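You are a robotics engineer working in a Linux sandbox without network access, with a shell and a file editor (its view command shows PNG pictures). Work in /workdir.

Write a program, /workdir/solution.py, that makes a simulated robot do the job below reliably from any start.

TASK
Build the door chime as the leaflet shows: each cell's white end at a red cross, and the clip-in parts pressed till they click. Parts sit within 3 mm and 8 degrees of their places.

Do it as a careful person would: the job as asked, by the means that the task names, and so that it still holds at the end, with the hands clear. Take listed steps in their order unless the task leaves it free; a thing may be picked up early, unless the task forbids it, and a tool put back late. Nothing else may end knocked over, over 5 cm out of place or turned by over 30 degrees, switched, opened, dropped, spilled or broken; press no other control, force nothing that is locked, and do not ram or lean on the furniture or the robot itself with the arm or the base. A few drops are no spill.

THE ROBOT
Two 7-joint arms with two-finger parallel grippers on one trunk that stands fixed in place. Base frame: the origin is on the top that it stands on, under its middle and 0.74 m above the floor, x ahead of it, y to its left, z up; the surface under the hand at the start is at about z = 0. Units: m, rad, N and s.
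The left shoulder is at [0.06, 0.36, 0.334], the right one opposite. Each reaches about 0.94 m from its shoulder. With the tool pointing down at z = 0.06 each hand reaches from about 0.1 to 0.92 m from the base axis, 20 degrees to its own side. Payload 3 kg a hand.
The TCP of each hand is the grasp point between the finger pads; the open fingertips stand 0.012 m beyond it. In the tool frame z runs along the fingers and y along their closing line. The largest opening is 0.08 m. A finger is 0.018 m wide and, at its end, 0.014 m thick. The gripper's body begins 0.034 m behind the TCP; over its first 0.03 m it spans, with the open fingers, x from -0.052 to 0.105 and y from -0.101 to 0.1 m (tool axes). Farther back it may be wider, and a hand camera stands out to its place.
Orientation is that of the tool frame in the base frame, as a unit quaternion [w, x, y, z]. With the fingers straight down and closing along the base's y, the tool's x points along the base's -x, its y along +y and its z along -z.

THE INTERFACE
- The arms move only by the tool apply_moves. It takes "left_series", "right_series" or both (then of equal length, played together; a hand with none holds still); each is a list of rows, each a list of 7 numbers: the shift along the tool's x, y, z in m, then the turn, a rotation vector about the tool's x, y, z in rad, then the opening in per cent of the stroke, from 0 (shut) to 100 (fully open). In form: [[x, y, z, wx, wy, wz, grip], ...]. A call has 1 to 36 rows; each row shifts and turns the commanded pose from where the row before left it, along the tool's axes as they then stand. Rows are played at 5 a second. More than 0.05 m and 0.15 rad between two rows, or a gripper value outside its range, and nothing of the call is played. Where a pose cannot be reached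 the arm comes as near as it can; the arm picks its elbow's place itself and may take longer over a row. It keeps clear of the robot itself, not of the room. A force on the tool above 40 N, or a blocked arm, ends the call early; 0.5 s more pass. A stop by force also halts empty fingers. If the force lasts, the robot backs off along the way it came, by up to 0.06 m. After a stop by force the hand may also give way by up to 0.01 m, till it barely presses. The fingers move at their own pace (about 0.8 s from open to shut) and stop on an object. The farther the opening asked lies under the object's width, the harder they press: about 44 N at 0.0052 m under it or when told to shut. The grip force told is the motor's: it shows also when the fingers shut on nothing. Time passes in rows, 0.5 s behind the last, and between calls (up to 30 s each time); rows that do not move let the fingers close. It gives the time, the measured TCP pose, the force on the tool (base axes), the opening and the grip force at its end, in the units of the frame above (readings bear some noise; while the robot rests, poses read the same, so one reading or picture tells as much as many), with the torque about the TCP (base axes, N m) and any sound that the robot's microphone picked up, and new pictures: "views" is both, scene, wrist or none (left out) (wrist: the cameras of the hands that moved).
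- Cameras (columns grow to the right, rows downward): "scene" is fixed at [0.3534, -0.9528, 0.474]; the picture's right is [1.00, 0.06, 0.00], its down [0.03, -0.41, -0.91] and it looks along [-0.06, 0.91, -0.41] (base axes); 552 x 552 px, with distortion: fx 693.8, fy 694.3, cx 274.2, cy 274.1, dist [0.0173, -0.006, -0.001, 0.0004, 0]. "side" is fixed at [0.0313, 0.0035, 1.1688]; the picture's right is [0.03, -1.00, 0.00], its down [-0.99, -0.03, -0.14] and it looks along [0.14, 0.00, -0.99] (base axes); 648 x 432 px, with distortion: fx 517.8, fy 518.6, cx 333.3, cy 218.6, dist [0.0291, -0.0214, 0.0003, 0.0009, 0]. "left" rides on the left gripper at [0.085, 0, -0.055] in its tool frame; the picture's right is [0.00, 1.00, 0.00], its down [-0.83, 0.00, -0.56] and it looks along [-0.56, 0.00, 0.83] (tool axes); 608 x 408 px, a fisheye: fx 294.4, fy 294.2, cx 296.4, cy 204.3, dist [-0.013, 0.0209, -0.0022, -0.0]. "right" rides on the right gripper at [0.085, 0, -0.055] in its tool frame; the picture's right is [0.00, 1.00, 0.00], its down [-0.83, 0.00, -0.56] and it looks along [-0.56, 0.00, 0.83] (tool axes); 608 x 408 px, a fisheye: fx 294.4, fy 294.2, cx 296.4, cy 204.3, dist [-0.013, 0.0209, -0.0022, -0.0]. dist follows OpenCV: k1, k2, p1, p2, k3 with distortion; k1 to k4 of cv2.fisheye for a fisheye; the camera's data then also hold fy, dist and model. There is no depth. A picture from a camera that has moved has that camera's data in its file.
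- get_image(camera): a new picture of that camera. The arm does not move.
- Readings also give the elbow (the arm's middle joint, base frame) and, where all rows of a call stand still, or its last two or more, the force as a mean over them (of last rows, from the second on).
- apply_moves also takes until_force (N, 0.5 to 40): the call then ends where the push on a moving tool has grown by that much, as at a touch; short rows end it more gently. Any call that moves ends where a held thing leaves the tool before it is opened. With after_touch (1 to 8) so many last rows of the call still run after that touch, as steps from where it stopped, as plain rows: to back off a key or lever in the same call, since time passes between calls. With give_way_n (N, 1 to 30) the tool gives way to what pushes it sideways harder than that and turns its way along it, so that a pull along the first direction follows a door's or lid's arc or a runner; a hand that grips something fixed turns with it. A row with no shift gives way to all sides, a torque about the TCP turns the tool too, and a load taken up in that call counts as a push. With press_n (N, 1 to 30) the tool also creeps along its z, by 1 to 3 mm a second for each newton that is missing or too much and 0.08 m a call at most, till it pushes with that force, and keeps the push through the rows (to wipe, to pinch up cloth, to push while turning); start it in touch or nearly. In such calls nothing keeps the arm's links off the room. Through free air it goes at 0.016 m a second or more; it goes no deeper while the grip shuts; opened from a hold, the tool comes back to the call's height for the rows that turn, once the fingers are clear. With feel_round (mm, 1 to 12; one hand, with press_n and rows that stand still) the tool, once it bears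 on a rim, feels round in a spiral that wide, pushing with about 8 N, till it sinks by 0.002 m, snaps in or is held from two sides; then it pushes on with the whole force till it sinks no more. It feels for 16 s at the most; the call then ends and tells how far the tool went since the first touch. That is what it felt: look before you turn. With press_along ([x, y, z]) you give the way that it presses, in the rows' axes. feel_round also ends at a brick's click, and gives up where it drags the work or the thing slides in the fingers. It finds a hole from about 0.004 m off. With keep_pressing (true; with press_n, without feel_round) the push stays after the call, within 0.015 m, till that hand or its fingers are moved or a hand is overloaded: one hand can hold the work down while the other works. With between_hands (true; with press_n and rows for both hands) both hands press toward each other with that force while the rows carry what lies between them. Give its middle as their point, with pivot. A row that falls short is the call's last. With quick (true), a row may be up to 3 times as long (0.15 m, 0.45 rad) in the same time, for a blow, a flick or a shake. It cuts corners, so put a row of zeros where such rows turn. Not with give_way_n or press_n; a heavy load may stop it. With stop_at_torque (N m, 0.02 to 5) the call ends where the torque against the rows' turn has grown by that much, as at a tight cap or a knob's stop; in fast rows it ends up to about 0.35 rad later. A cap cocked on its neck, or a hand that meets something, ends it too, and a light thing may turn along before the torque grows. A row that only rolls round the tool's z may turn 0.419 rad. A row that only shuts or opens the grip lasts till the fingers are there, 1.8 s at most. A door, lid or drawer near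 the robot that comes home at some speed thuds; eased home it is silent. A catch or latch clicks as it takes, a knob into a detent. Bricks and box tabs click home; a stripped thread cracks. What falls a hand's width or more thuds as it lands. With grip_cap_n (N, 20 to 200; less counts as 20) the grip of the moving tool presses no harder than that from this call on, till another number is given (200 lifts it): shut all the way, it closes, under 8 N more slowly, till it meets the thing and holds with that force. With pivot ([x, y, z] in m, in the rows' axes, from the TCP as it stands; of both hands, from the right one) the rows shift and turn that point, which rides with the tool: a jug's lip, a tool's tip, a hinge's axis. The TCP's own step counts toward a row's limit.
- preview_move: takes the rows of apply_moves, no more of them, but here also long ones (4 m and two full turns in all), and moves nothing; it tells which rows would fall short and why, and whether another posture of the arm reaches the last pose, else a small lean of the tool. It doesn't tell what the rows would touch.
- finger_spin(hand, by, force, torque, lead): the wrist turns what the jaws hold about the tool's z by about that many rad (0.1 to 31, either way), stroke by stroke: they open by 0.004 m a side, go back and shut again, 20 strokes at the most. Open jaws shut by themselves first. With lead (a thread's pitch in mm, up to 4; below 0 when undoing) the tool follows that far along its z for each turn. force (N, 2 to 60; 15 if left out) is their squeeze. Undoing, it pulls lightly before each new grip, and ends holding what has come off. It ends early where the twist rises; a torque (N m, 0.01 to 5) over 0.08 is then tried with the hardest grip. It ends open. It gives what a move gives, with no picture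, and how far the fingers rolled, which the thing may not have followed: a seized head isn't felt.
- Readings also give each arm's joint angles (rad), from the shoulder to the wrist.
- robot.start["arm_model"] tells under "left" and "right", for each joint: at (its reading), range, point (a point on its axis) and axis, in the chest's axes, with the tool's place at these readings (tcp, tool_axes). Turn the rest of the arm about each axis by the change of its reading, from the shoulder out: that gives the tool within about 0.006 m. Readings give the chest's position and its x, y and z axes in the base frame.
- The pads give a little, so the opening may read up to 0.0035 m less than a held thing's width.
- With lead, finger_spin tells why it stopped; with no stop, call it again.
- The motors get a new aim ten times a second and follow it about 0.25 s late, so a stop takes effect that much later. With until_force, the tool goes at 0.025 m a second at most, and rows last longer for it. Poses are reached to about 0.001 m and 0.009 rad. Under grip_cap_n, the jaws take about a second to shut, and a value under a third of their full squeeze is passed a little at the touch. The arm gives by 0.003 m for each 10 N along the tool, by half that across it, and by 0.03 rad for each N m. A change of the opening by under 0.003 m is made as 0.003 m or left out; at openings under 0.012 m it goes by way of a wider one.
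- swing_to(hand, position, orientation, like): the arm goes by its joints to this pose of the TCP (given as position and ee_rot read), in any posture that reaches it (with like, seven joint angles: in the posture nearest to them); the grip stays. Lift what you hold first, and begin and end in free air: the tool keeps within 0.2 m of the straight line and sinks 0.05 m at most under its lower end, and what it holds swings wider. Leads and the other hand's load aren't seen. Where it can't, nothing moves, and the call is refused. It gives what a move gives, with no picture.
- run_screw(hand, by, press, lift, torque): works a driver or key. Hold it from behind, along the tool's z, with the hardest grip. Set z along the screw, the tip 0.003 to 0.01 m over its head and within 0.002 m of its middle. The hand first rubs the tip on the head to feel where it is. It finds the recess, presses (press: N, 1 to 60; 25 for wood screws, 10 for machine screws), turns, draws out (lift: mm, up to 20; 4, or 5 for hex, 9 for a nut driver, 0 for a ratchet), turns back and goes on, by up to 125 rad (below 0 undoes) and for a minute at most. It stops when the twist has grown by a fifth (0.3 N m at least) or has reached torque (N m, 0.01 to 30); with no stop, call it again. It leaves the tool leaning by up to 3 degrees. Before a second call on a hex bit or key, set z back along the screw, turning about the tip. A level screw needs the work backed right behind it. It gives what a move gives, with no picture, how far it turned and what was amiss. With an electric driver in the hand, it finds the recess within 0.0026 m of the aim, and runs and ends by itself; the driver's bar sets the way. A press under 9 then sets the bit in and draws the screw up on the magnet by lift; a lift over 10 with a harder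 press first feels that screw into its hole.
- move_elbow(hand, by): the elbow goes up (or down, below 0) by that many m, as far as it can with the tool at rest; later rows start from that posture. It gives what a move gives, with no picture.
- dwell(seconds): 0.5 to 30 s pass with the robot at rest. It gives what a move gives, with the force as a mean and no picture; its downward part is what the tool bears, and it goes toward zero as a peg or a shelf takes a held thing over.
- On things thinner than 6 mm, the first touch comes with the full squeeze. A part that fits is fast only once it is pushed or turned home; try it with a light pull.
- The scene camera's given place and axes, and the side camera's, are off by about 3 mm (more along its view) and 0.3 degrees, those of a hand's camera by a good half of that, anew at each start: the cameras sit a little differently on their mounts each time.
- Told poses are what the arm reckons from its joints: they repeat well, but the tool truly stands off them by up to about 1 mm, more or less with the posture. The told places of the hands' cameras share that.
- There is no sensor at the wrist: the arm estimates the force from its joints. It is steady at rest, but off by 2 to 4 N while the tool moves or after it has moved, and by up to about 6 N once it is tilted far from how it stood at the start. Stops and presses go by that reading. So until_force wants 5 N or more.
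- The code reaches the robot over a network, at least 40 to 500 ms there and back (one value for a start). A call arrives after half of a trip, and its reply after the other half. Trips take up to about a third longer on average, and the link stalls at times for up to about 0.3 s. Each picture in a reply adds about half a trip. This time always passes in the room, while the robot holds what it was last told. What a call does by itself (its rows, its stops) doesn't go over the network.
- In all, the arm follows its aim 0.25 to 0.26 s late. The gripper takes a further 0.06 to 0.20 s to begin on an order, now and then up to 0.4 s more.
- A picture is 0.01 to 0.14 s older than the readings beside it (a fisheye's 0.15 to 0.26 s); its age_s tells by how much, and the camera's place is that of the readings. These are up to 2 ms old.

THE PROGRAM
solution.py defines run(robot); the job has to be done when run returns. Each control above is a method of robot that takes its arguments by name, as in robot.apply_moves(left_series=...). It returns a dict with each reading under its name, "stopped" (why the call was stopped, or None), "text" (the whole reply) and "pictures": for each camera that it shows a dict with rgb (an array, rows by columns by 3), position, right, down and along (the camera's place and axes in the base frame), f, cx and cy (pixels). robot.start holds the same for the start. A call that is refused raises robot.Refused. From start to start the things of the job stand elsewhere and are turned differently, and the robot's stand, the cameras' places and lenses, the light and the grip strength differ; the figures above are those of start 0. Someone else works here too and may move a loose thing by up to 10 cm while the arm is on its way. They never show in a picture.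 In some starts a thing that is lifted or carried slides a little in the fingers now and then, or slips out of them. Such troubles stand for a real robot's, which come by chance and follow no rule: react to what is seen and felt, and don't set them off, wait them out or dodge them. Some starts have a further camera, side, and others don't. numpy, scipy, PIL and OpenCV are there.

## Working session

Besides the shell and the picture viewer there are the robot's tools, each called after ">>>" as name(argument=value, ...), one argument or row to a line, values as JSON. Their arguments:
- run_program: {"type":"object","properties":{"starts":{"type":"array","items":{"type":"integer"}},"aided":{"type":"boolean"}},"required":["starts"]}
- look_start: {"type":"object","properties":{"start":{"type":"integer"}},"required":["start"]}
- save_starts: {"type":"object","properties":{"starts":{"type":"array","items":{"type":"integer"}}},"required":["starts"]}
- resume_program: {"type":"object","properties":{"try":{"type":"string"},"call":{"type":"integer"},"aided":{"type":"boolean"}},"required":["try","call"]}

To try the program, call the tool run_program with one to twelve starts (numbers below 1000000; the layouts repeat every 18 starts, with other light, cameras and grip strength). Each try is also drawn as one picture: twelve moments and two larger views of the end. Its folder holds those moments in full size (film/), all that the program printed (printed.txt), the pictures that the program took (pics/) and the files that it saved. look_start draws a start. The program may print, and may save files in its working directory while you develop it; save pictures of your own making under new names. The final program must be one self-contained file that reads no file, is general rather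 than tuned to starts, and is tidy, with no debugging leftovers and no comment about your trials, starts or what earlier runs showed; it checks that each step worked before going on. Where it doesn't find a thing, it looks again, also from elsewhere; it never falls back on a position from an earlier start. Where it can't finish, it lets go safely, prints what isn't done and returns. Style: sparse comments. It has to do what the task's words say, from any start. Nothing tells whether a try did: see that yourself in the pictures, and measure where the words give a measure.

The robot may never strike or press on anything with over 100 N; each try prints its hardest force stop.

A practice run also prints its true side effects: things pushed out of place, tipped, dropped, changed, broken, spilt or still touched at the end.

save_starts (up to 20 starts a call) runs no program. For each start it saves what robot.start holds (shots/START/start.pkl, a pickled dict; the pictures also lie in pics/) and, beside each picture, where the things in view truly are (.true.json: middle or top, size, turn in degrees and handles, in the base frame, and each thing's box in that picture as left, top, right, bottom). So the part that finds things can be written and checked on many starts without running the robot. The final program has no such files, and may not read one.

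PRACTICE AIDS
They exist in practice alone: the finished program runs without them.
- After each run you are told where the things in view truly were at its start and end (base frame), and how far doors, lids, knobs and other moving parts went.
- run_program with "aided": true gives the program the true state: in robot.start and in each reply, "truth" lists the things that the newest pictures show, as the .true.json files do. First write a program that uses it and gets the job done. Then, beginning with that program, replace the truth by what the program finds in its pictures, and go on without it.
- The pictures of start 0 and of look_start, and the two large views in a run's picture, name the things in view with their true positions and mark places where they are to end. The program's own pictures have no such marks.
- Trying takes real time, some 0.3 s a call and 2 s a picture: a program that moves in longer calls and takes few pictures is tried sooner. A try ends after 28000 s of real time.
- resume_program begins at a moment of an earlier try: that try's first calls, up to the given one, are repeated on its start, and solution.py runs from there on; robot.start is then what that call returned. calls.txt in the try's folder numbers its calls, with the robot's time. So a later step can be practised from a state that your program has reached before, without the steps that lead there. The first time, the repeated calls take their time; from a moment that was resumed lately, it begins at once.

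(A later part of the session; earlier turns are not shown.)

View /workdir/start0/pics/000_scene.png

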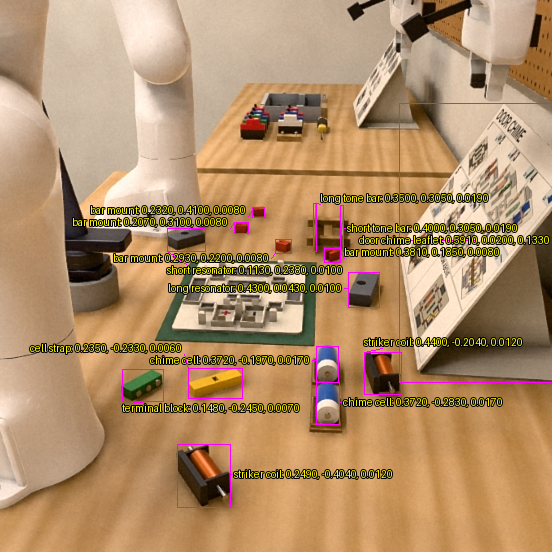

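```bash
cd /workdir && python - <<'E'
import re
p='src/b_models.py'; s=open(p).read()
s=s.replace("        self.top = 0.1 - self.shape.cast(np.array([5 * MM, 1e-5, 0.1]), -EZ[None])[0][0]\n",
"        self.top = max(high[2] for low, high in self.shape.bounds if low[1] < 14 * MM and high[1] > -14 * MM)\n")
open(p,'w').write(s)
E
cat > exp/log.py <<'E'


import pickle, time, os
np.set_printoptions(precision=2, suppress=True, linewidth=200)
_log = open('log.txt', 'w', buffering=1); _clock = [0.0]; _count = [0]; _t0 = time.time(); B = [None]
def _show(a):
    if isinstance(a, np.ndarray) and a.shape == (6,): return '[%s mm | %s deg]' % (' '.join('%.1f' % v for v in a[:3] * 1e3), ' '.join('%.1f' % v for v in a[3:] / DEG))
    if isinstance(a, np.ndarray) and a.shape == (3,): return '(%s)' % ' '.join('%.0f' % v for v in a) if np.abs(a).sum() == 1 else '(%s mm)' % ' '.join('%.1f' % v for v in a * 1e3)
    if isinstance(a, (float, np.floating)): return '%.3g' % a
    if isinstance(a, tuple): return '<' + ' '.join(map(_show, a)) + '>'
    return str(a)
def note(*a):
    print('%6.1f' % _clock[0], *map(_show, a), file=_log)
_print = print
def print(*a, **k):
    _print(*a, **k)
    if 'file' not in k: note('PRINT', *a)
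_snap = Arm.view
def _view(self, reply):
    view = _snap(self, reply); b = B[0]
    if not os.environ.get('NOSAVE'):
      with open('v%03d.pkl' % _count[0], 'wb') as f:
        pickle.dump(dict(image=view.image.clip(0, 255).astype(np.uint8), focal=view.focal, centre=view.centre, dist=view.dist, tool=view.tool, mount=view.mount, width=self.width, side=self.side,
                         held=self.held and (self.held.kind.name, self.held.in_hand), plate=b.plate, loose=[(p.kind.name, p.pose) for p in b.loose], seated=[(k.name, s) for k, s in b.seated], leaflet=b.leaflet), f)
    note('  [v%03d] %s real %.0f cpu %.0f' % (_count[0], self.side, time.time() - _t0, time.process_time())); _count[0] += 1
    return view
Arm.view = _view
_take = Arm.take
def _taken(self, reply):
    _clock[0] = reply['clock']
    if reply.get('stopped') or reply.get('heard'):
        note('   stop:', reply.get('stopped'), '| heard:', reply.get('heard'), '| F', np.array(reply[self.side + '_ft_force']).round(1).tolist(), 'z %.1f w %.1f' % (reply[self.side + '_position'][2] * 1e3, reply[self.side + '_width'] * 1e3))
    return _take(self, reply)
Arm.take = _taken
_init = Bench.__init__
def _made(self, robot):
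    B[0] = self; _init(self, robot)
Bench.__init__ = _made
E
cat > fake.py <<'E'
"""Offline stand-in for the robot: python fake.py START [faults] ; logs in /tmp/fk/START*/log.txt"""
import os,sys,pickle,time,glob
os.environ['OMP_NUM_THREADS']='1'
import numpy as np, cv2
cv2.setNumThreads(1)
from truth import things
W='/workdir'
def load():
    code=''.join(open(f).read() for f in sorted(glob.glob(W+'/src/*.py')))+open(W+'/exp/log.py').read()
    open('S.py','w').write(code); sys.path.insert(0,os.getcwd()); sys.dont_write_bytecode=True
    import S; return S
def world(S,s):
    T=things(s)
    KN={'bar mount':S.MOUNT,'striker coil':S.COIL,'terminal block':S.TERMINAL,'chime cell':S.CELL,'cell strap':S.STRAP,'short resonator':S.SHORT_RESONATOR,'long resonator':S.LONG_RESONATOR,'long tone bar':S.LONG_BAR,'short tone bar':S.SHORT_BAR}
    OFF={S.MOUNT:180,S.COIL:0,S.TERMINAL:0,S.SHORT_RESONATOR:270,S.LONG_RESONATOR:270}
    bar=[t for t in T if t['name']=='long tone bar'][0]['centre']
    pl=[t for t in T if 'back plate' in t['name']] or [dict(centre=[bar[0]-.105,bar[1]-.285,0],yaw=-90)]
    plate=S.frame(np.r_[pl[0]['centre'][:2],S.PLATE_TOP],S.yawed(pl[0]['yaw']*S.DEG))
    t=[t for t in T if 'leaflet' in t['name']][0]; R=S.yawed(t['yaw']*S.DEG); leaflet=S.frame(np.r_[t['centre'][:2],0]-R@[0,.0965,0],R)
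    parts=[]
    for t in T:
        if t['name'] in KN:
            k=KN[t['name']]; c=np.array(t['centre']); floor=S.TRAY_FLOOR if k is S.CELL else S.RACK_FLOOR if k in S.BARS else 0
            yaw=(t['yaw']+(90 if k is S.CELL else 0))*S.DEG
            if k in OFF:
                q=k.resting(k.rests[0],0,c); yaw=(t['yaw']+OFF[k])*S.DEG-np.arctan2(q[1,2],q[0,2])
            p=S.Part(k,k.resting(k.rests[0],yaw,c,floor)); p.state='loose'; parts.append(p)
    return plate,leaflet,parts
class Fake:
    class Refused(Exception): pass
    def __init__(r,S,s,faults,seed):
        r.S=S; r.rng=np.random.default_rng(seed); r.faults=faults
        r.start=pickle.load(open(f'{W}/shots/{s}/start.pkl','rb')); r.st={k:v for k,v in r.start.items() if k not in('pictures','truth')}
        r.c={k:S.Chain(k,r.start['arm_model'][k]) for k in ('left','right')}
        r.q={k:r.c[k].angles(r.start[k+'_joint angles']) for k in r.c}
        r.w={k:.08 for k in r.c}; r.held={k:None for k in r.c}
        r.mount={k:S.nudged(S.CAMERA,r.rng.normal(0,[.0015]*3+[.0025]*3)) for k in r.c}
        r.plate,r.leaflet,r.parts=world(S,s)
        missing=S.KIT-__import__('collections').Counter(p.kind for p in r.parts)
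        r.fixed=[]
        for p in r.parts:
            base=p.pose@S.frame()
            if p.kind is S.CELL: r.fixed.append((S.Shape([S.block((-43,43),(-18,18),(-4,0),'wood')]+[S.block((-43,43),(14*k,18*k),(0,6),'wood') for k in(1,-1)]),base))
            if p.kind in S.BARS: r.fixed.append((S.Shape([S.block((x-8,x+8),(-25,25),(-6,0),'wood') for x in(50,-50)]+[S.block((x-8,x+8),(2*k,8*k),(0,7),'wood') for x in(50,-50) for k in(1,-1)]),base))
        r.fixed.append((S.Shape([S.block((-35,35),(-17,17),(0,60),'yellow')]),S.frame(r.plate[:3,3]*[1,1,0]+[.375,-.58,0])))
        r.fixed.append((S.Shape([S.Prism([(0,0),(193,0),(145,265)],0,S.about(210),'white')]),r.leaflet))
        for k in missing.elements():
            p=S.Part(k,k.resting(k.rests[0],r.rng.uniform(0,6),r.free_spot(r.plate[:3,3],.5))); p.state='loose'; r.parts.append(p)
        r.snap={k:r.rng.uniform(8,28) for k in S.KIT}
        P=r.start['pictures']['right']; r.cam={k:P[k] for k in('f','fy','cx','cy','dist')}
        v=r.mkview('right'); v.tool=np.eye(4); v.mount=np.eye(4)
        r.local=v.rays(np.stack(np.meshgrid(np.arange(608.),np.arange(408.)),-1)).astype(np.float32)
        r.cpu=time.process_time(); r.said=set(); r.rows=0
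    def free_spot(r,near,radius,without=None):
        S=r.S; boxes=S.TRUNK+S.leaflet_boxes(r.leaflet)+S.bulk_box(S.PLATE,r.plate)
        for sh,po in r.fixed+[(p.kind.shape,p.pose) for p in r.parts if p is not without]: boxes=boxes+S.bulk_box(sh,po)
        for _ in range(300):
            c=np.r_[near[:2]+r.rng.uniform(-radius,radius,2),.01]
            if np.linalg.norm(c[:2]-near[:2])<radius and c[0]>.09 and boxes.distances(c[None]).min()>(without.kind.shape.radius+.01 if without else .06): return c
    def log(r,*a): r.S.note('      FAKE',*a)
    def tool(r,k): return r.c[k].links(r.q[k])[7]
    def mkview(r,k):
        S=r.S; v=S.View.__new__(S.View); v.focal=np.array([r.cam['f'],r.cam['fy']]); v.centre=np.array([r.cam['cx'],r.cam['cy']]); v.dist=np.array(r.cam['dist'],float)
        v.tool=r.tool(k); v.mount=r.mount[k]; return v
    def picture(r,k):
        S=r.S; v=r.mkview(k); P=v.pose; o=P[:3,3]; rays=r.local@P[:3,:3].T.astype(np.float32)
        depth=o[2]/np.maximum(-rays[...,2],1e-6); hit=o+rays*depth[...,None]
        im=S.SHADES[S.WOOD,0]*(1+.05*np.sin(hit[...,1:2]*200))
        off=(hit[...,0]>r.plate[0,3]+.47)|(np.abs(hit[...,1]-r.plate[1,3])>.71)|(hit[...,0]<-.2); im[off]=(150,150,140); depth=depth+.007
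        hb=S.hand_boxes(r.w[k]); hand=S.Shape([S.block(*[(1e3*(c-h*.98),1e3*(c+h*.98)) for c,h in zip(C,H)],'black') for C,H in zip(hb.centres[4:],hb.halves[4:])]+[S.block((-25,25),(-100,100),(-60,-34),'white')])
        for sh,po in [(S.PLATE,r.plate),(hand,v.tool)]+r.fixed+[(p.kind.shape,p.pose) for p in r.parts]:
            oo=S.apply(S.inverse(po),o)
            for pr in sh.prisms:
                e=pr.edges; pts=S.apply(po,(e[:,:1]+(e[:,1:]-e[:,:1])*np.linspace(0,1,7)[:,None]).reshape(-1,3))
                if ((pts-o)@P[:3,2]).max()<0: continue
                px=v.project(pts); lo=np.maximum(px.min(0)-4,0).astype(int); hi=np.minimum(px.max(0)+5,(608,408)).astype(int)
                if (hi<=lo).any(): continue
                sl=np.s_[lo[1]:hi[1],lo[0]:hi[0]]
                N=pr.planes[:,:3]@po[:3,:3].T; slope=rays[sl]@N.T.astype(np.float32)+1e-9; reach=(pr.planes[:,3]-pr.planes[:,:3]@oo).astype(np.float32)/slope
                ent=np.where(slope<0,reach,-np.inf); enter=ent.max(-1); leave=np.where(slope>0,reach,np.inf).min(-1)
                m=(enter<leave)&(enter>0)&(enter<depth[sl]); f=ent.argmax(-1)[m]
                col=S.shaded(np.full(len(N),S.PAINTS.index(pr.paint)),N[:,2])*(1+.12*N[:,:1]+.06*N[:,1:2])
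                depth[sl][m]=enter[m]; im[sl][m]=col[f]
        im=cv2.GaussianBlur(im.astype(np.float32),(0,0),.7)+r.rng.normal(0,2,im.shape)
        T=v.tool@S.CAMERA
        return dict(r.cam,rgb=im.clip(0,255).astype(np.uint8),position=T[:3,3],right=T[:3,0],down=T[:3,1],along=T[:3,2])
    def begin(r):
        r.st['clock']+=min(time.process_time()-r.cpu,30); r.st['stopped']=None; r.st['heard']=None; r.st['pictures']={}
    def rep(r,k):
        T=r.tool(k); r.st[k+'_position']=T[:3,3]; r.st[k+'_ee_rot']=np.roll(r.S.Rotation.from_matrix(T[:3,:3]).as_quat(),1); r.st[k+'_joint angles']=r.c[k].readings(r.q[k]); r.st[k+'_width']=r.w[k]
        r.cpu=time.process_time(); return dict(r.st)
    def seat_near(r,p,pose,side=.0018):
        S=r.S
        for kind,seat in S.STEPS:
            if kind is p.kind:
                for tw in kind.twins:
                    goal=r.plate@seat@tw; d=pose[:3,3]-goal[:3,3]
                    turn=S.turn_between(kind,pose,goal) if kind is S.CELL else S.gap(pose,goal)[1]
                    if np.abs(d@goal[:3,:2]).max()<side and -.02<d[2]<.014 and turn<.2: return goal,d[2]
        return None,None
    def obstacles(r,without=()):
        S=r.S; L=[('plate',S.PLATE,r.plate)]+[('fixed',*f) for f in r.fixed[:-1]]+[(p.kind.name,p.kind.shape,p.pose) for p in r.parts if p not in without]
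        return [(n,S.Boxes.around(sh.bounds,po),sh,po) for n,sh,po in L]+[('leaflet',S.leaflet_boxes(r.leaflet),None,None)]
    def touching(r,k,T,obst):
        S=r.S; p=r.held[k]; boxes=S.hand_boxes(round(r.w[k],4)).carried(T[None])
        if p:
            goal,h=r.seat_near(p,T@p.in_hand)
            if goal is None: boxes=boxes+S.Boxes.around(p.kind.shape.bounds,T@p.in_hand,-.0004)
        if boxes.lowest().min()<-.0002: return 'table'
        for n,b,sh,po in obst:
            if sh is not None and np.linalg.norm(S.apply(po,sh.middle)-T[:3,3])>sh.radius+.17: continue
            if boxes.gaps(b).min()<-.0004: return n
    def grip(r,k,aim):
        S=r.S; T=r.tool(k); p=r.held[k]
        if p:
            if aim>r.w[k]+.002: r.release(k); r.w[k]=aim
            return
        if aim<r.w[k]-1e-4:
            for p in r.parts:
                L=S.inverse(T)@p.pose; c=S.apply(L,p.kind.centre); ax=max(S.AXES,key=lambda a:(L[:3,:3]@a)[1]); width=2*p.kind.body@np.abs(ax)
                if np.linalg.norm(c)>.1 or aim>width or abs(c[1])>r.w[k]/2 or width>r.w[k]+.001: continue
                sq=S.Rotation.align_vectors([S.EY],[L[:3,:3]@ax])[0].as_matrix()@L[:3,:3]; L=S.frame(c*[1,0,1]-sq@p.kind.centre,sq)
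                inside=np.all(np.abs(S.apply(S.inverse(L),S.PAD)-p.kind.centre)<p.kind.body,1).mean()
                if inside>.08:
                    r.held[k]=p; p.in_hand=L; p.state='held'; r.w[k]=width-r.rng.uniform(.0005,.002); r.log('grasp',p.kind.name,'pad %.2f'%inside); return
        r.w[k]=aim
    def release(r,k,dropped=False):
        S=r.S; p,r.held[k]=r.held[k],None; goal,h=r.seat_near(p,p.pose,.004 if p.kind in S.BARS else .0018)
        if p.state=='seated': p.pose=goal; return
        if goal is not None and not dropped:
            clip=p.kind not in S.BARS; p.pose=S.shifted(goal,.0025*clip*S.EZ); p.state='perched' if clip else 'seated'; r.log('released in seat',p.kind.name,p.state); return
        low=S.Boxes.around(p.kind.shape.bounds,p.pose).lowest().min(); up=S.up_axis(p.pose); c=p.centre
        along=S.EX if abs(up[0])<.5 else S.EY; a=p.pose[:3,:3]@along; yaw=np.arctan2(a[1],a[0])
        if low>.012:
            r.log('FALL',p.kind.name,low); up=p.kind.rests[r.rng.integers(len(p.kind.rests))]; yaw+=r.rng.normal(0,.7)
            for rad in (.05,.1,.2,.3):
                spot=r.free_spot(c,rad,p)
                if spot is not None: c=spot; break
            r.st['heard']='thud'
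        p.pose=p.kind.resting(up,yaw,c); p.state='loose'
    def mishaps(r,k,dt):
        S=r.S; p=r.held[k]; T=r.tool(k)
        if p and p.state=='held' and T[2,3]>.07:
            if 's' in r.faults and r.rng.random()<dt/25:
                step=np.r_[0,0,-r.rng.uniform(.001,.004),0,0,0]; step[:3]=T[:3,:3].T@step[:3]; step[1]=0; step[4]=r.rng.normal(0,.05); p.in_hand=S.nudged(p.in_hand,step); r.log('SLIDE',p.kind.name,step)
            if 'd' in r.faults and p.kind not in S.BARS and r.rng.random()<dt/70:
                r.release(k,True); r.w[k]=0.0; r.st['stopped']='the held thing left the tool'; return True
        if not p and 'm' in r.faults and r.rng.random()<dt/25:
            near=[p for p in r.parts if p.state=='loose' and p.kind not in S.BARS+(S.CELL,) and .03<np.linalg.norm(p.centre-T[:3,3])<.12]
            if near:
                p=near[0]; c=r.free_spot(p.centre,.1,p)
                if c is not None: r.log('MOVED',p.kind.name,c-p.centre); p.pose=S.nudged(p.pose,np.r_[(c-p.centre)[:2],0,0,0,r.rng.normal(0,.3)])
    def apply_moves(r,views='none',until_force=None,quick=False,**kw):
        S=r.S; r.begin(); k='left' if 'left_series' in kw else 'right'; rows=np.array(kw.pop(k+'_series')); assert not kw,kw
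        f=3 if quick else 1
        if not 0<len(rows)<=36 or np.linalg.norm(rows[:,:3],axis=1).max()>.05*f or np.linalg.norm(rows[:,3:6],axis=1).max()>.15*f: raise r.Refused('row too long')
        T=r.tool(k); r.st['clock']+=.8
        for row in rows:
            dt=max(.2,np.linalg.norm(row[:3])/.025 if until_force else 0)
            if abs(row[6]*.0008-r.w[k])>.003 and not(r.held[k] and row[6]==0):
                if not row[:6].any(): dt+=.6
                r.grip(k,row[6]*.0008)
            r.st['clock']+=dt
            goal=T@S.frame(row[:3],S.rot(row[3:6])); obst=r.obstacles([r.held[k]])
            for P in S.line(T,goal,.0005 if until_force else .01,.1):
                p=r.held[k]; down=P[2,3]<r.tool(k)[2,3]-1e-6
                if p and until_force and down:
                    seat,h=r.seat_near(p,P@p.in_hand)
                    if seat is not None and p.kind not in S.BARS and h<.0025 and p.state=='held':
                        if until_force>r.snap[p.kind]: p.state='seated'; r.st['heard']='snap'; r.log('snap',p.kind.name,S.step_between(seat,P@p.in_hand))
                        else: r.st['stopped']='force'; break
                    if seat is not None and h<0: r.st['stopped']='force'; break
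                hit=r.touching(k,P,obst) if until_force or P[2,3]<.25 else None
                if hit and until_force and down:
                    top=[p for p in r.parts if p.kind.name==hit and p.state=='perched' and np.linalg.norm((p.centre-P[:3,3])[:2])<.02]
                    if top and until_force>r.snap[top[0].kind]:
                        top[0].state='seated'; top[0].pose=S.shifted(top[0].pose,-.0025*S.EZ); r.st['heard']='snap'; obst=r.obstacles(); r.log('pressed',hit)
                    else: r.st['stopped']='force'; r.log('touch',hit); break
                elif hit and (hit,round(r.st['clock']/10)) not in r.said: r.said.add((hit,round(r.st['clock']/10))); r.log('COLLISION',hit,P[:3,3])
                q=r.c[k].follow(r.q[k][None],P)[0]
                if r.c[k].slack(q)<0: r.log('JOINT LIMIT'); q=np.clip(q,r.c[k].low,r.c[k].high)
                r.q[k]=q
                if p and p.state=='held': p.pose=r.tool(k)@p.in_hand
            T=goal
            if r.st['stopped'] or (row[:6].any() and r.mishaps(k,dt)): break
        if views!='none': r.st['pictures']={k:r.picture(k)}; r.st['clock']+=.2
        return r.rep(k)
    def get_image(r,camera):
        r.begin(); r.st['clock']+=.4; r.st['pictures']={camera:r.picture(camera)}; return r.rep(camera)
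    def swing_to(r,hand,like,**kw):
        r.begin(); k=hand; q=r.c[k].angles(like); dt=.9+1.35*np.abs(q-r.q[k]).max(); r.st['clock']+=dt+.3; obst=r.obstacles([r.held[k]])
        for a in np.linspace(r.q[k],q,12):
            r.q[k]=a; T=r.tool(k); hit=r.touching(k,T,obst)
            if hit: r.log('COLLISION in swing',hit,T[:3,3])
            if r.held[k]: r.held[k].pose=T@r.held[k].in_hand
        r.mishaps(k,dt); return r.rep(k)
if __name__=='__main__':
    s=int(sys.argv[1]); faults=sys.argv[2] if len(sys.argv)>2 else '-'; seed=int(sys.argv[3]) if len(sys.argv)>3 else 0
    d=f'/tmp/fk/{s}{faults}{seed}'; os.makedirs(d,exist_ok=True); T=things(s); things=lambda s:T
    os.chdir(d); S=load(); r=Fake(S,s,faults,seed*100+s); t=time.time()
    S.run(r)
    log=open('log.txt').read()
    print('RESULT',s,faults,seed,'seated',sum(p.state=='seated' for p in r.parts),'clock %.0f real %.0f'%(r.st['clock'],time.time()-t),{w:log.count(w) for w in('COLLISION','JOINT LIMIT','FALL','MOVED','SLIDE','[v') if w in log})
E
export OMP_NUM_THREADS=1; timeout 560 python -u fake.py 0 2>&1 | tail -30; head -100 /tmp/fk/0-0/log.txt
```

```text
no way for the right arm; trying again
the terminal block is not home; trying again
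the terminal block is not home; trying again
no way for the left arm; trying again
the terminal block is not home; trying again
the terminal block is not home; trying again
no way for the left arm; trying again
no way for the left arm; trying again
the terminal block is not home; trying again
the terminal block is not home; trying again
Stopped, as the terminal block is not home. Not fitted: terminal block, cell, cell, strap, long resonator, short resonator, bar mount, bar mount, bar mount, bar mount, long tone bar, short tone bar.
RESULT 0 - 0 seated 3 clock 769 real 126 {'COLLISION': 5, '[v': 96}
   8.0   [v000] right real 0 cpu 1
   9.8   [v001] right real 1 cpu 1
  12.2   [v002] right real 1 cpu 1
  14.1   [v003] right real 1 cpu 2
  20.7   [v004] left real 1 cpu 2
  22.5   [v005] left real 1 cpu 2
  24.9   [v006] left real 2 cpu 2
  26.7   [v007] left real 2 cpu 2
  38.5   [v008] left real 11 cpu 12
  45.8   [v009] left real 12 cpu 12
  48.2   [v010] left real 12 cpu 13
  66.4   [v011] right real 14 cpu 15
  68.8   [v012] right real 14 cpu 15
  71.3   [v013] right real 15 cpu 15
 102.0   [v014] right real 43 cpu 44
 102.0 inspect coil <coil (1 0 0) 1 0.362 1 False>
 102.0 move coil right (440.5 -204.2 12.5 mm) (1 0 0) -> (475.9 -428.1 12.0 mm) (1 0 0) False
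 117.3   [v015] right real 45 cpu 46
 117.3 locate [-1.1 0.2 0.2 mm | -0.0 0.1 -0.2 deg] 1
 120.6 at part (0.0 -0.0 0.0 mm)
 120.6       FAKE grasp coil pad 0.45
 122.8 width -0.00116
 124.8   [v016] right real 46 cpu 46
 124.8 hold [-0.0 -0.0 0.2 mm | 0.0 0.4 -0.0 deg] 0.963
 127.8 put [-0.0 0.0 -0.0 mm | 0.0 -0.0 -0.0 deg]
 130.0 move coil right (490.0 -420.0 12.0 mm) (1 0 0) -> (490.0 -420.0 -0.0 mm) (0 0 1) False
 135.2   [v017] right real 46 cpu 47
 135.2 locate [0.8 0.5 0.0 mm | -0.0 0.1 -0.0 deg] 0.99
 138.3 at part (-0.0 0.0 -0.0 mm)
 138.3       FAKE grasp coil pad 0.45
 140.5 width -0.00117
 155.4   [v018] right real 47 cpu 47
 155.4 hold [-0.4 0.0 0.8 mm | -0.0 0.0 -0.0 deg] 0.93
 158.4 put [-0.0 0.0 0.0 mm | 0.0 0.0 -0.0 deg]
 160.6 move coil right (490.0 -420.0 16.2 mm) (0 0 1) -> (245.0 99.0 6.5 mm) (0 0 1) True
 167.6   [v019] right real 47 cpu 48
 167.6 locate [0.0 -0.8 0.8 mm | -0.1 -0.1 0.0 deg] 0.987
 170.6 at part (0.0 0.0 -0.0 mm)
 170.6       FAKE grasp coil pad 1.00
 172.8 width -0.00106
 176.2   [v020] right real 48 cpu 49
 176.2 hold [-0.1 -0.0 -0.2 mm | 0.0 0.3 0.0 deg] 0.971
 176.2 plate [0.0 -0.0 0.0 mm | -0.0 -0.0 0.0 deg] 0.997
 180.6    stop: force | heard: None | F [0.0, 0.0, 0.0] z 33.5 w 22.9
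 180.6 push 15 [0.0 0.0 3.2 mm | 0.0 0.0 -0.0 deg] False
 181.6    stop: force | heard: None | F [0.0, 0.0, 0.0] z 33.5 w 22.9
 181.6 push 24 [0.0 0.0 3.2 mm | 0.0 0.0 -0.0 deg] False
 181.6       FAKE snap coil [-0.6 -0.0 2.3 mm | -0.0 0.3 0.1 deg]
 182.8    stop: force | heard: snap | F [0.0, 0.0, 0.0] z 31.0 w 22.9
 182.8 push 33 [0.0 -0.0 0.7 mm | 0.0 -0.0 0.0 deg] True
 185.4   [v021] right real 49 cpu 50
 185.4 plate [-0.0 -0.0 -0.0 mm | -0.0 -0.0 0.0 deg] 0.998
 185.4 sits [1.7 0.1 1.7 mm | 0.1 -1.0 -0.1 deg] 0.965
 199.2 PRINT no way for the right arm; trying again
 216.7   [v022] right real 51 cpu 52
 216.7 inspect coil <coil (1 0 0) 0.993 0.375 0.468 False>
 216.7 move coil right (248.8 -403.7 12.5 mm) (1 0 0) -> (450.0 -540.0 0.0 mm) (0 0 1) False
 224.4   [v023] right real 52 cpu 53
 224.4 locate [0.0 -0.2 -0.0 mm | 0.1 -0.1 -0.2 deg] 0.99
 227.6 at part (-0.0 -0.0 0.0 mm)
 227.6       FAKE grasp coil pad 0.29
 229.8 width -0.00122
 236.2   [v024] right real 53 cpu 53
 236.2 hold [-0.7 -0.0 0.8 mm | 0.0 -0.9 0.0 deg] 0.876
 239.3 put [0.0 0.0 -0.0 mm | 0.0 0.0 0.0 deg]
 241.5 move coil right (450.0 -540.0 16.2 mm) (0 0 1) -> (245.0 47.0 6.5 mm) (0 0 1) True
 244.9   [v025] right real 53 cpu 54
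 244.9 locate [-0.3 -0.6 0.8 mm | -0.1 -0.0 0.1 deg] 1
 248.1 at part (0.0 0.0 -0.0 mm)
 248.1       FAKE grasp coil pad 1.00
 250.3 width -0.000589
 272.4   [v026] right real 55 cpu 55
 272.4 hold [-0.0 -0.0 -0.2 mm | 0.0 0.3 0.0 deg] 0.972
 272.4 plate [-0.0 0.0 -0.0 mm | -0.0 -0.0 -0.0 deg] 0.992
 276.9    stop: force | heard: None | F [0.0, 0.0, 0.0] z 33.4 w 23.4
 276.9 push 15 [0.0 -0.0 3.2 mm | -0.0 -0.0 0.0 deg] False
 277.9    stop: force | heard: None | F [0.0, 0.0, 0.0] z 33.4 w 23.4
 277.9 push 24 [0.0 -0.0 3.2 mm | -0.0 -0.0 0.0 deg] False
 277.9       FAKE snap coil [-0.7 0.0 2.2 mm | -0.0 0.3 0.0 deg]
 279.1    stop: force | heard: snap | F [0.0, 0.0, 0.0] z 31.0 w 23.4
 279.1 push 33 [0.0 -0.0 0.7 mm | 0.0 -0.0 0.0 deg] True
 281.7   [v027] right real 56 cpu 57
 281.7 plate [0.0 0.0 0.0 mm | -0.0 -0.1 0.0 deg] 0.99
 281.7 sits [1.7 0.0 1.7 mm | 0.2 -1.0 -0.0 deg] 0.959
 301.8   [v028] left real 58 cpu 59
 301.8 inspect terminal block <terminal block (1 0 0) 1 0.414 0.0484 False>
 301.8 move terminal block right (147.7 -245.1 7.7 mm) (1 0 0) -> (480.5 -414.5 7.0 mm) (1 0 0) False
 321.8   [v029] right real 60 cpu 61
 321.8 locate [1.1 1.3 0.3 mm | 0.1 -0.1 -0.3 deg] 1
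 325.0 at part (-0.0 -0.0 -0.0 mm)
 325.0       FAKE grasp terminal block pad 0.52
 327.2 width -0.00118
 342.4   [v030] right real 61 cpu 62
 342.4 hold [0.3 0.0 0.1 mm | -0.1 -0.1 -0.0 deg] 1
 345.5 put [0.0 -0.0 0.0 mm | -0.0 0.0 0.0 deg]
 347.7 move terminal block right (490.0 -420.0 7.0 mm) (1 0 0) -> (490.0 -420.0 -0.0 mm) (0 0 1) False
 351.2   [v031] right real 62 cpu 62
 351.2 locate [0.1 -2.0 0.5 mm | 0.0 -0.0 0.1 deg] 1
 354.2 at part (-0.0 0.0 -0.0 mm)
 354.2       FAKE grasp terminal block pad 0.25
```

```bash
cd /workdir && sed -n 100,175p /tmp/fk/0-0/log.txt; grep -n COLL /tmp/fk/0-0/log.txt
```

```text
 354.2       FAKE grasp terminal block pad 0.25
 356.4 width -0.00168
 369.6   [v032] right real 62 cpu 63
 369.6 hold [-0.2 0.0 0.4 mm | 0.0 -0.0 -0.0 deg] 1
 369.6       FAKE touch table
 372.7    stop: force | heard: None | F [0.0, 0.0, 0.0] z 20.0 w 46.3
 372.7 put [0.0 0.0 0.5 mm | 0.0 -0.0 0.0 deg]
 374.9 move terminal block right (490.0 -420.0 11.0 mm) (0 0 1) -> (245.0 1.0 6.5 mm) (0 0 1) True
 381.9   [v033] right real 63 cpu 64
 381.9 locate [0.3 -0.8 0.9 mm | -0.0 -0.0 -0.0 deg] 1
 385.1 at part (-0.0 -0.0 -0.0 mm)
 385.1       FAKE grasp terminal block pad 0.82
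 387.3 width -0.00122
 391.0   [v034] right real 64 cpu 65
 391.0 hold [0.3 0.0 -0.7 mm | -0.0 0.4 0.0 deg] 1
 391.0 plate [-0.0 -0.0 0.0 mm | 0.0 -0.0 -0.0 deg] 0.984
 391.0       FAKE snap terminal block [-1.2 0.0 2.2 mm | 0.0 0.4 0.0 deg]
 395.7    stop: force | heard: snap | F [0.0, 0.0, 0.0] z 27.4 w 12.8
 395.7 push 15 [-0.0 0.0 1.1 mm | -0.0 0.0 -0.0 deg] True
 398.3   [v035] right real 65 cpu 66
 398.3 plate [-0.0 0.0 0.0 mm | 0.0 -0.0 -0.0 deg] 0.988
 398.3 sits [2.1 -0.1 2.5 mm | -0.4 -1.0 0.1 deg] 0.962
 400.6   [v036] right real 67 cpu 67
 400.6       FAKE touch terminal block
 403.8    stop: force | heard: None | F [0.0, 0.0, 0.0] z 41.1 w 0.0
 403.8 push 15 [0.0 -0.0 0.2 mm | 0.0 0.0 0.0 deg] False
 403.8       FAKE touch terminal block
 404.8    stop: force | heard: None | F [0.0, 0.0, 0.0] z 41.1 w 0.0
 404.8 push 24 [0.0 -0.0 0.2 mm | 0.0 0.0 0.0 deg] False
 404.8       FAKE touch terminal block
 405.8    stop: force | heard: None | F [0.0, 0.0, 0.0] z 41.1 w 0.0
 405.8 push 33 [0.0 -0.0 0.2 mm | 0.0 0.0 0.0 deg] False
 407.8   [v037] right real 67 cpu 68
 407.8 plate [0.0 0.0 -0.0 mm | 0.0 -0.0 0.0 deg] 0.991
 407.8 sits [1.4 0.0 2.4 mm | -0.0 -0.5 -0.0 deg] 0.97
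 407.8 PRINT the terminal block is not home; trying again
 411.3   [v038] right real 68 cpu 69
 413.4   [v039] right real 69 cpu 69
 413.4 inspect terminal block <terminal block (0 0 1) 0.85 0.282 0.194 True>
 416.3   [v040] right real 69 cpu 70
 416.3 inspect terminal block <terminal block (0 0 1) 0.947 0.329 0.164 True>
 416.3 move terminal block right (245.1 1.0 18.1 mm) (0 0 1) -> (490.0 -420.0 0.0 mm) (0 0 1) False
 425.0   [v041] right real 72 cpu 73
 425.0 locate [-1.3 -0.1 1.1 mm | 0.2 0.5 -0.1 deg] 0.972
 428.0 at part (-0.0 0.0 -0.0 mm)
 428.0       FAKE grasp terminal block pad 0.55
 428.0       FAKE COLLISION plate (244.5 -1.5 31.0 mm)
 430.2 width -0.00117
 433.9   [v042] right real 73 cpu 74
 433.9 hold [0.2 0.0 0.5 mm | 0.0 0.1 0.0 deg] 1
 433.9       FAKE touch table
 436.9    stop: force | heard: None | F [0.0, 0.0, 0.0] z 24.5 w 12.8
 436.9 put [0.0 -0.0 1.0 mm | -0.0 -0.0 -0.0 deg]
 439.1 move terminal block right (490.0 -420.0 11.0 mm) (0 0 1) -> (245.0 1.0 6.5 mm) (0 0 1) True
 440.7   [v043] right real 74 cpu 74
 440.7 locate [0.1 0.0 1.3 mm | -0.0 0.0 0.0 deg] 1
 443.7 at part (-0.0 -0.0 0.0 mm)
 443.7       FAKE grasp terminal block pad 0.82
 445.9 width -0.000767
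 449.5   [v044] right real 74 cpu 75
 449.5 hold [0.7 0.0 -1.3 mm | 0.0 0.6 0.0 deg] 1
 449.5 plate [0.0 -0.0 0.0 mm | -0.0 0.1 0.0 deg] 0.991
 449.5       FAKE touch plate
 453.6    stop: force | heard: None | F [0.0, 0.0, 0.0] z 32.6 w 13.2
 453.6 push 15 [0.0 -0.0 6.9 mm | -0.0 -0.0 -0.0 deg] False
 455.2   [v045] right real 76 cpu 77
 455.2 hold [0.1 -0.0 -0.1 mm | -0.0 -0.0 0.0 deg] 1
 455.2 plate [0.0 0.0 0.0 mm | -0.0 0.0 0.0 deg] 0.981
 455.2       FAKE touch plate
 458.4    stop: force | heard: None | F [0.0, 0.0, 0.0] z 32.5 w 13.2
 458.4 push 15 [-0.0 0.0 6.9 mm | 0.0 -0.0 0.0 deg] False
 460.0   [v046] right real 77 cpu 78
 460.0 hold [0.0 -0.0 -0.0 mm | -0.0 0.0 0.0 deg] 1
 460.0 plate [-0.0 0.0 -0.0 mm | -0.0 0.1 0.0 deg] 0.981
 460.0       FAKE touch plate
 462.8    stop: force | heard: None | F [0.0, 0.0, 0.0] z 32.5 w 13.2
146: 428.0       FAKE COLLISION plate (244.5 -1.5 31.0 mm)
213: 508.0       FAKE COLLISION plate (247.7 -1.3 29.2 mm)
257: 567.5       FAKE COLLISION plate (244.4 -1.6 31.2 mm)
309: 652.3       FAKE COLLISION plate (242.0 -1.4 29.4 mm)
355: 710.9       FAKE COLLISION plate (244.4 -1.6 31.2 mm)
```

```bash
cd /workdir && python - <<'E'
p='src/j_work.py'; s=open(p).read()
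s=s.replace("IN_SEAT = (1 * MM, 1 * MM, 5 * MM, 0.1, 0.1, 0.03)","IN_SEAT = (0.05 * MM, 0.05 * MM, 5 * MM, 0.1, 0.1, 0.03)")
open(p,'w').write(s)
p='exp/log.py'; s=open(p).read()
s+='''def _logged(cls, name):
    inner = getattr(cls, name)
    def outer(self, *a, **k):
        t = time.process_time()
        try:
            result = inner(self, *a, **k)
        except Trouble as trouble:
            note('    !', name, 'raised', trouble); raise
        if time.process_time() - t > 3 and cls is Planner or name in ('swing',): note('    .', name, getattr(self, 'side', ''), 'cpu', time.process_time() - t, result is not False)
        return result
    setattr(cls, name, outer)
for _c, _n in ((Arm, 'swing_clear'), (Arm, 'travel'), (Planner, 'toward'), (Scout, 'look'), (Scout, 'search'), (Builder, 'set_down')): _logged(_c, _n)
'''
open(p,'w').write(s)
E
cat > /tmp/dbg.py <<'E'
import sys; sys.path.insert(0,'/workdir')
import fake,os,numpy as np
from truth import things
s=int(sys.argv[1]); T=things(s); fake.things=lambda s:T
os.makedirs('/tmp/fk/dbg',exist_ok=True); os.chdir('/tmp/fk/dbg'); S=fake.load(); r=fake.Fake(S,s,'-',s)
old=S.Arm.swing_clear
def sc(self,room,goals):
    try: old(self,room,goals)
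    except S.Trouble:
        print('FAIL',self.side,self.angles,self.pose[:3,3],len(goals),[ (g,self.chain.links(g)[7][:3,3]) for g in goals[:4]])
        hand,load=self.boxes()
        print(room.arm_gaps(np.array([self.angles]+goals[:4]),hand),room.tool_gaps(self.chain.links(np.array([self.angles]+goals[:4]))[:,7],load))
        import traceback; traceback.print_stack(); sys.exit()
S.Arm.swing_clear=sc
S.run(r)
E
python /tmp/dbg.py 0 2>&1 | tail -30
```

```text
no way for the right arm; trying again
The door chime is built.
```

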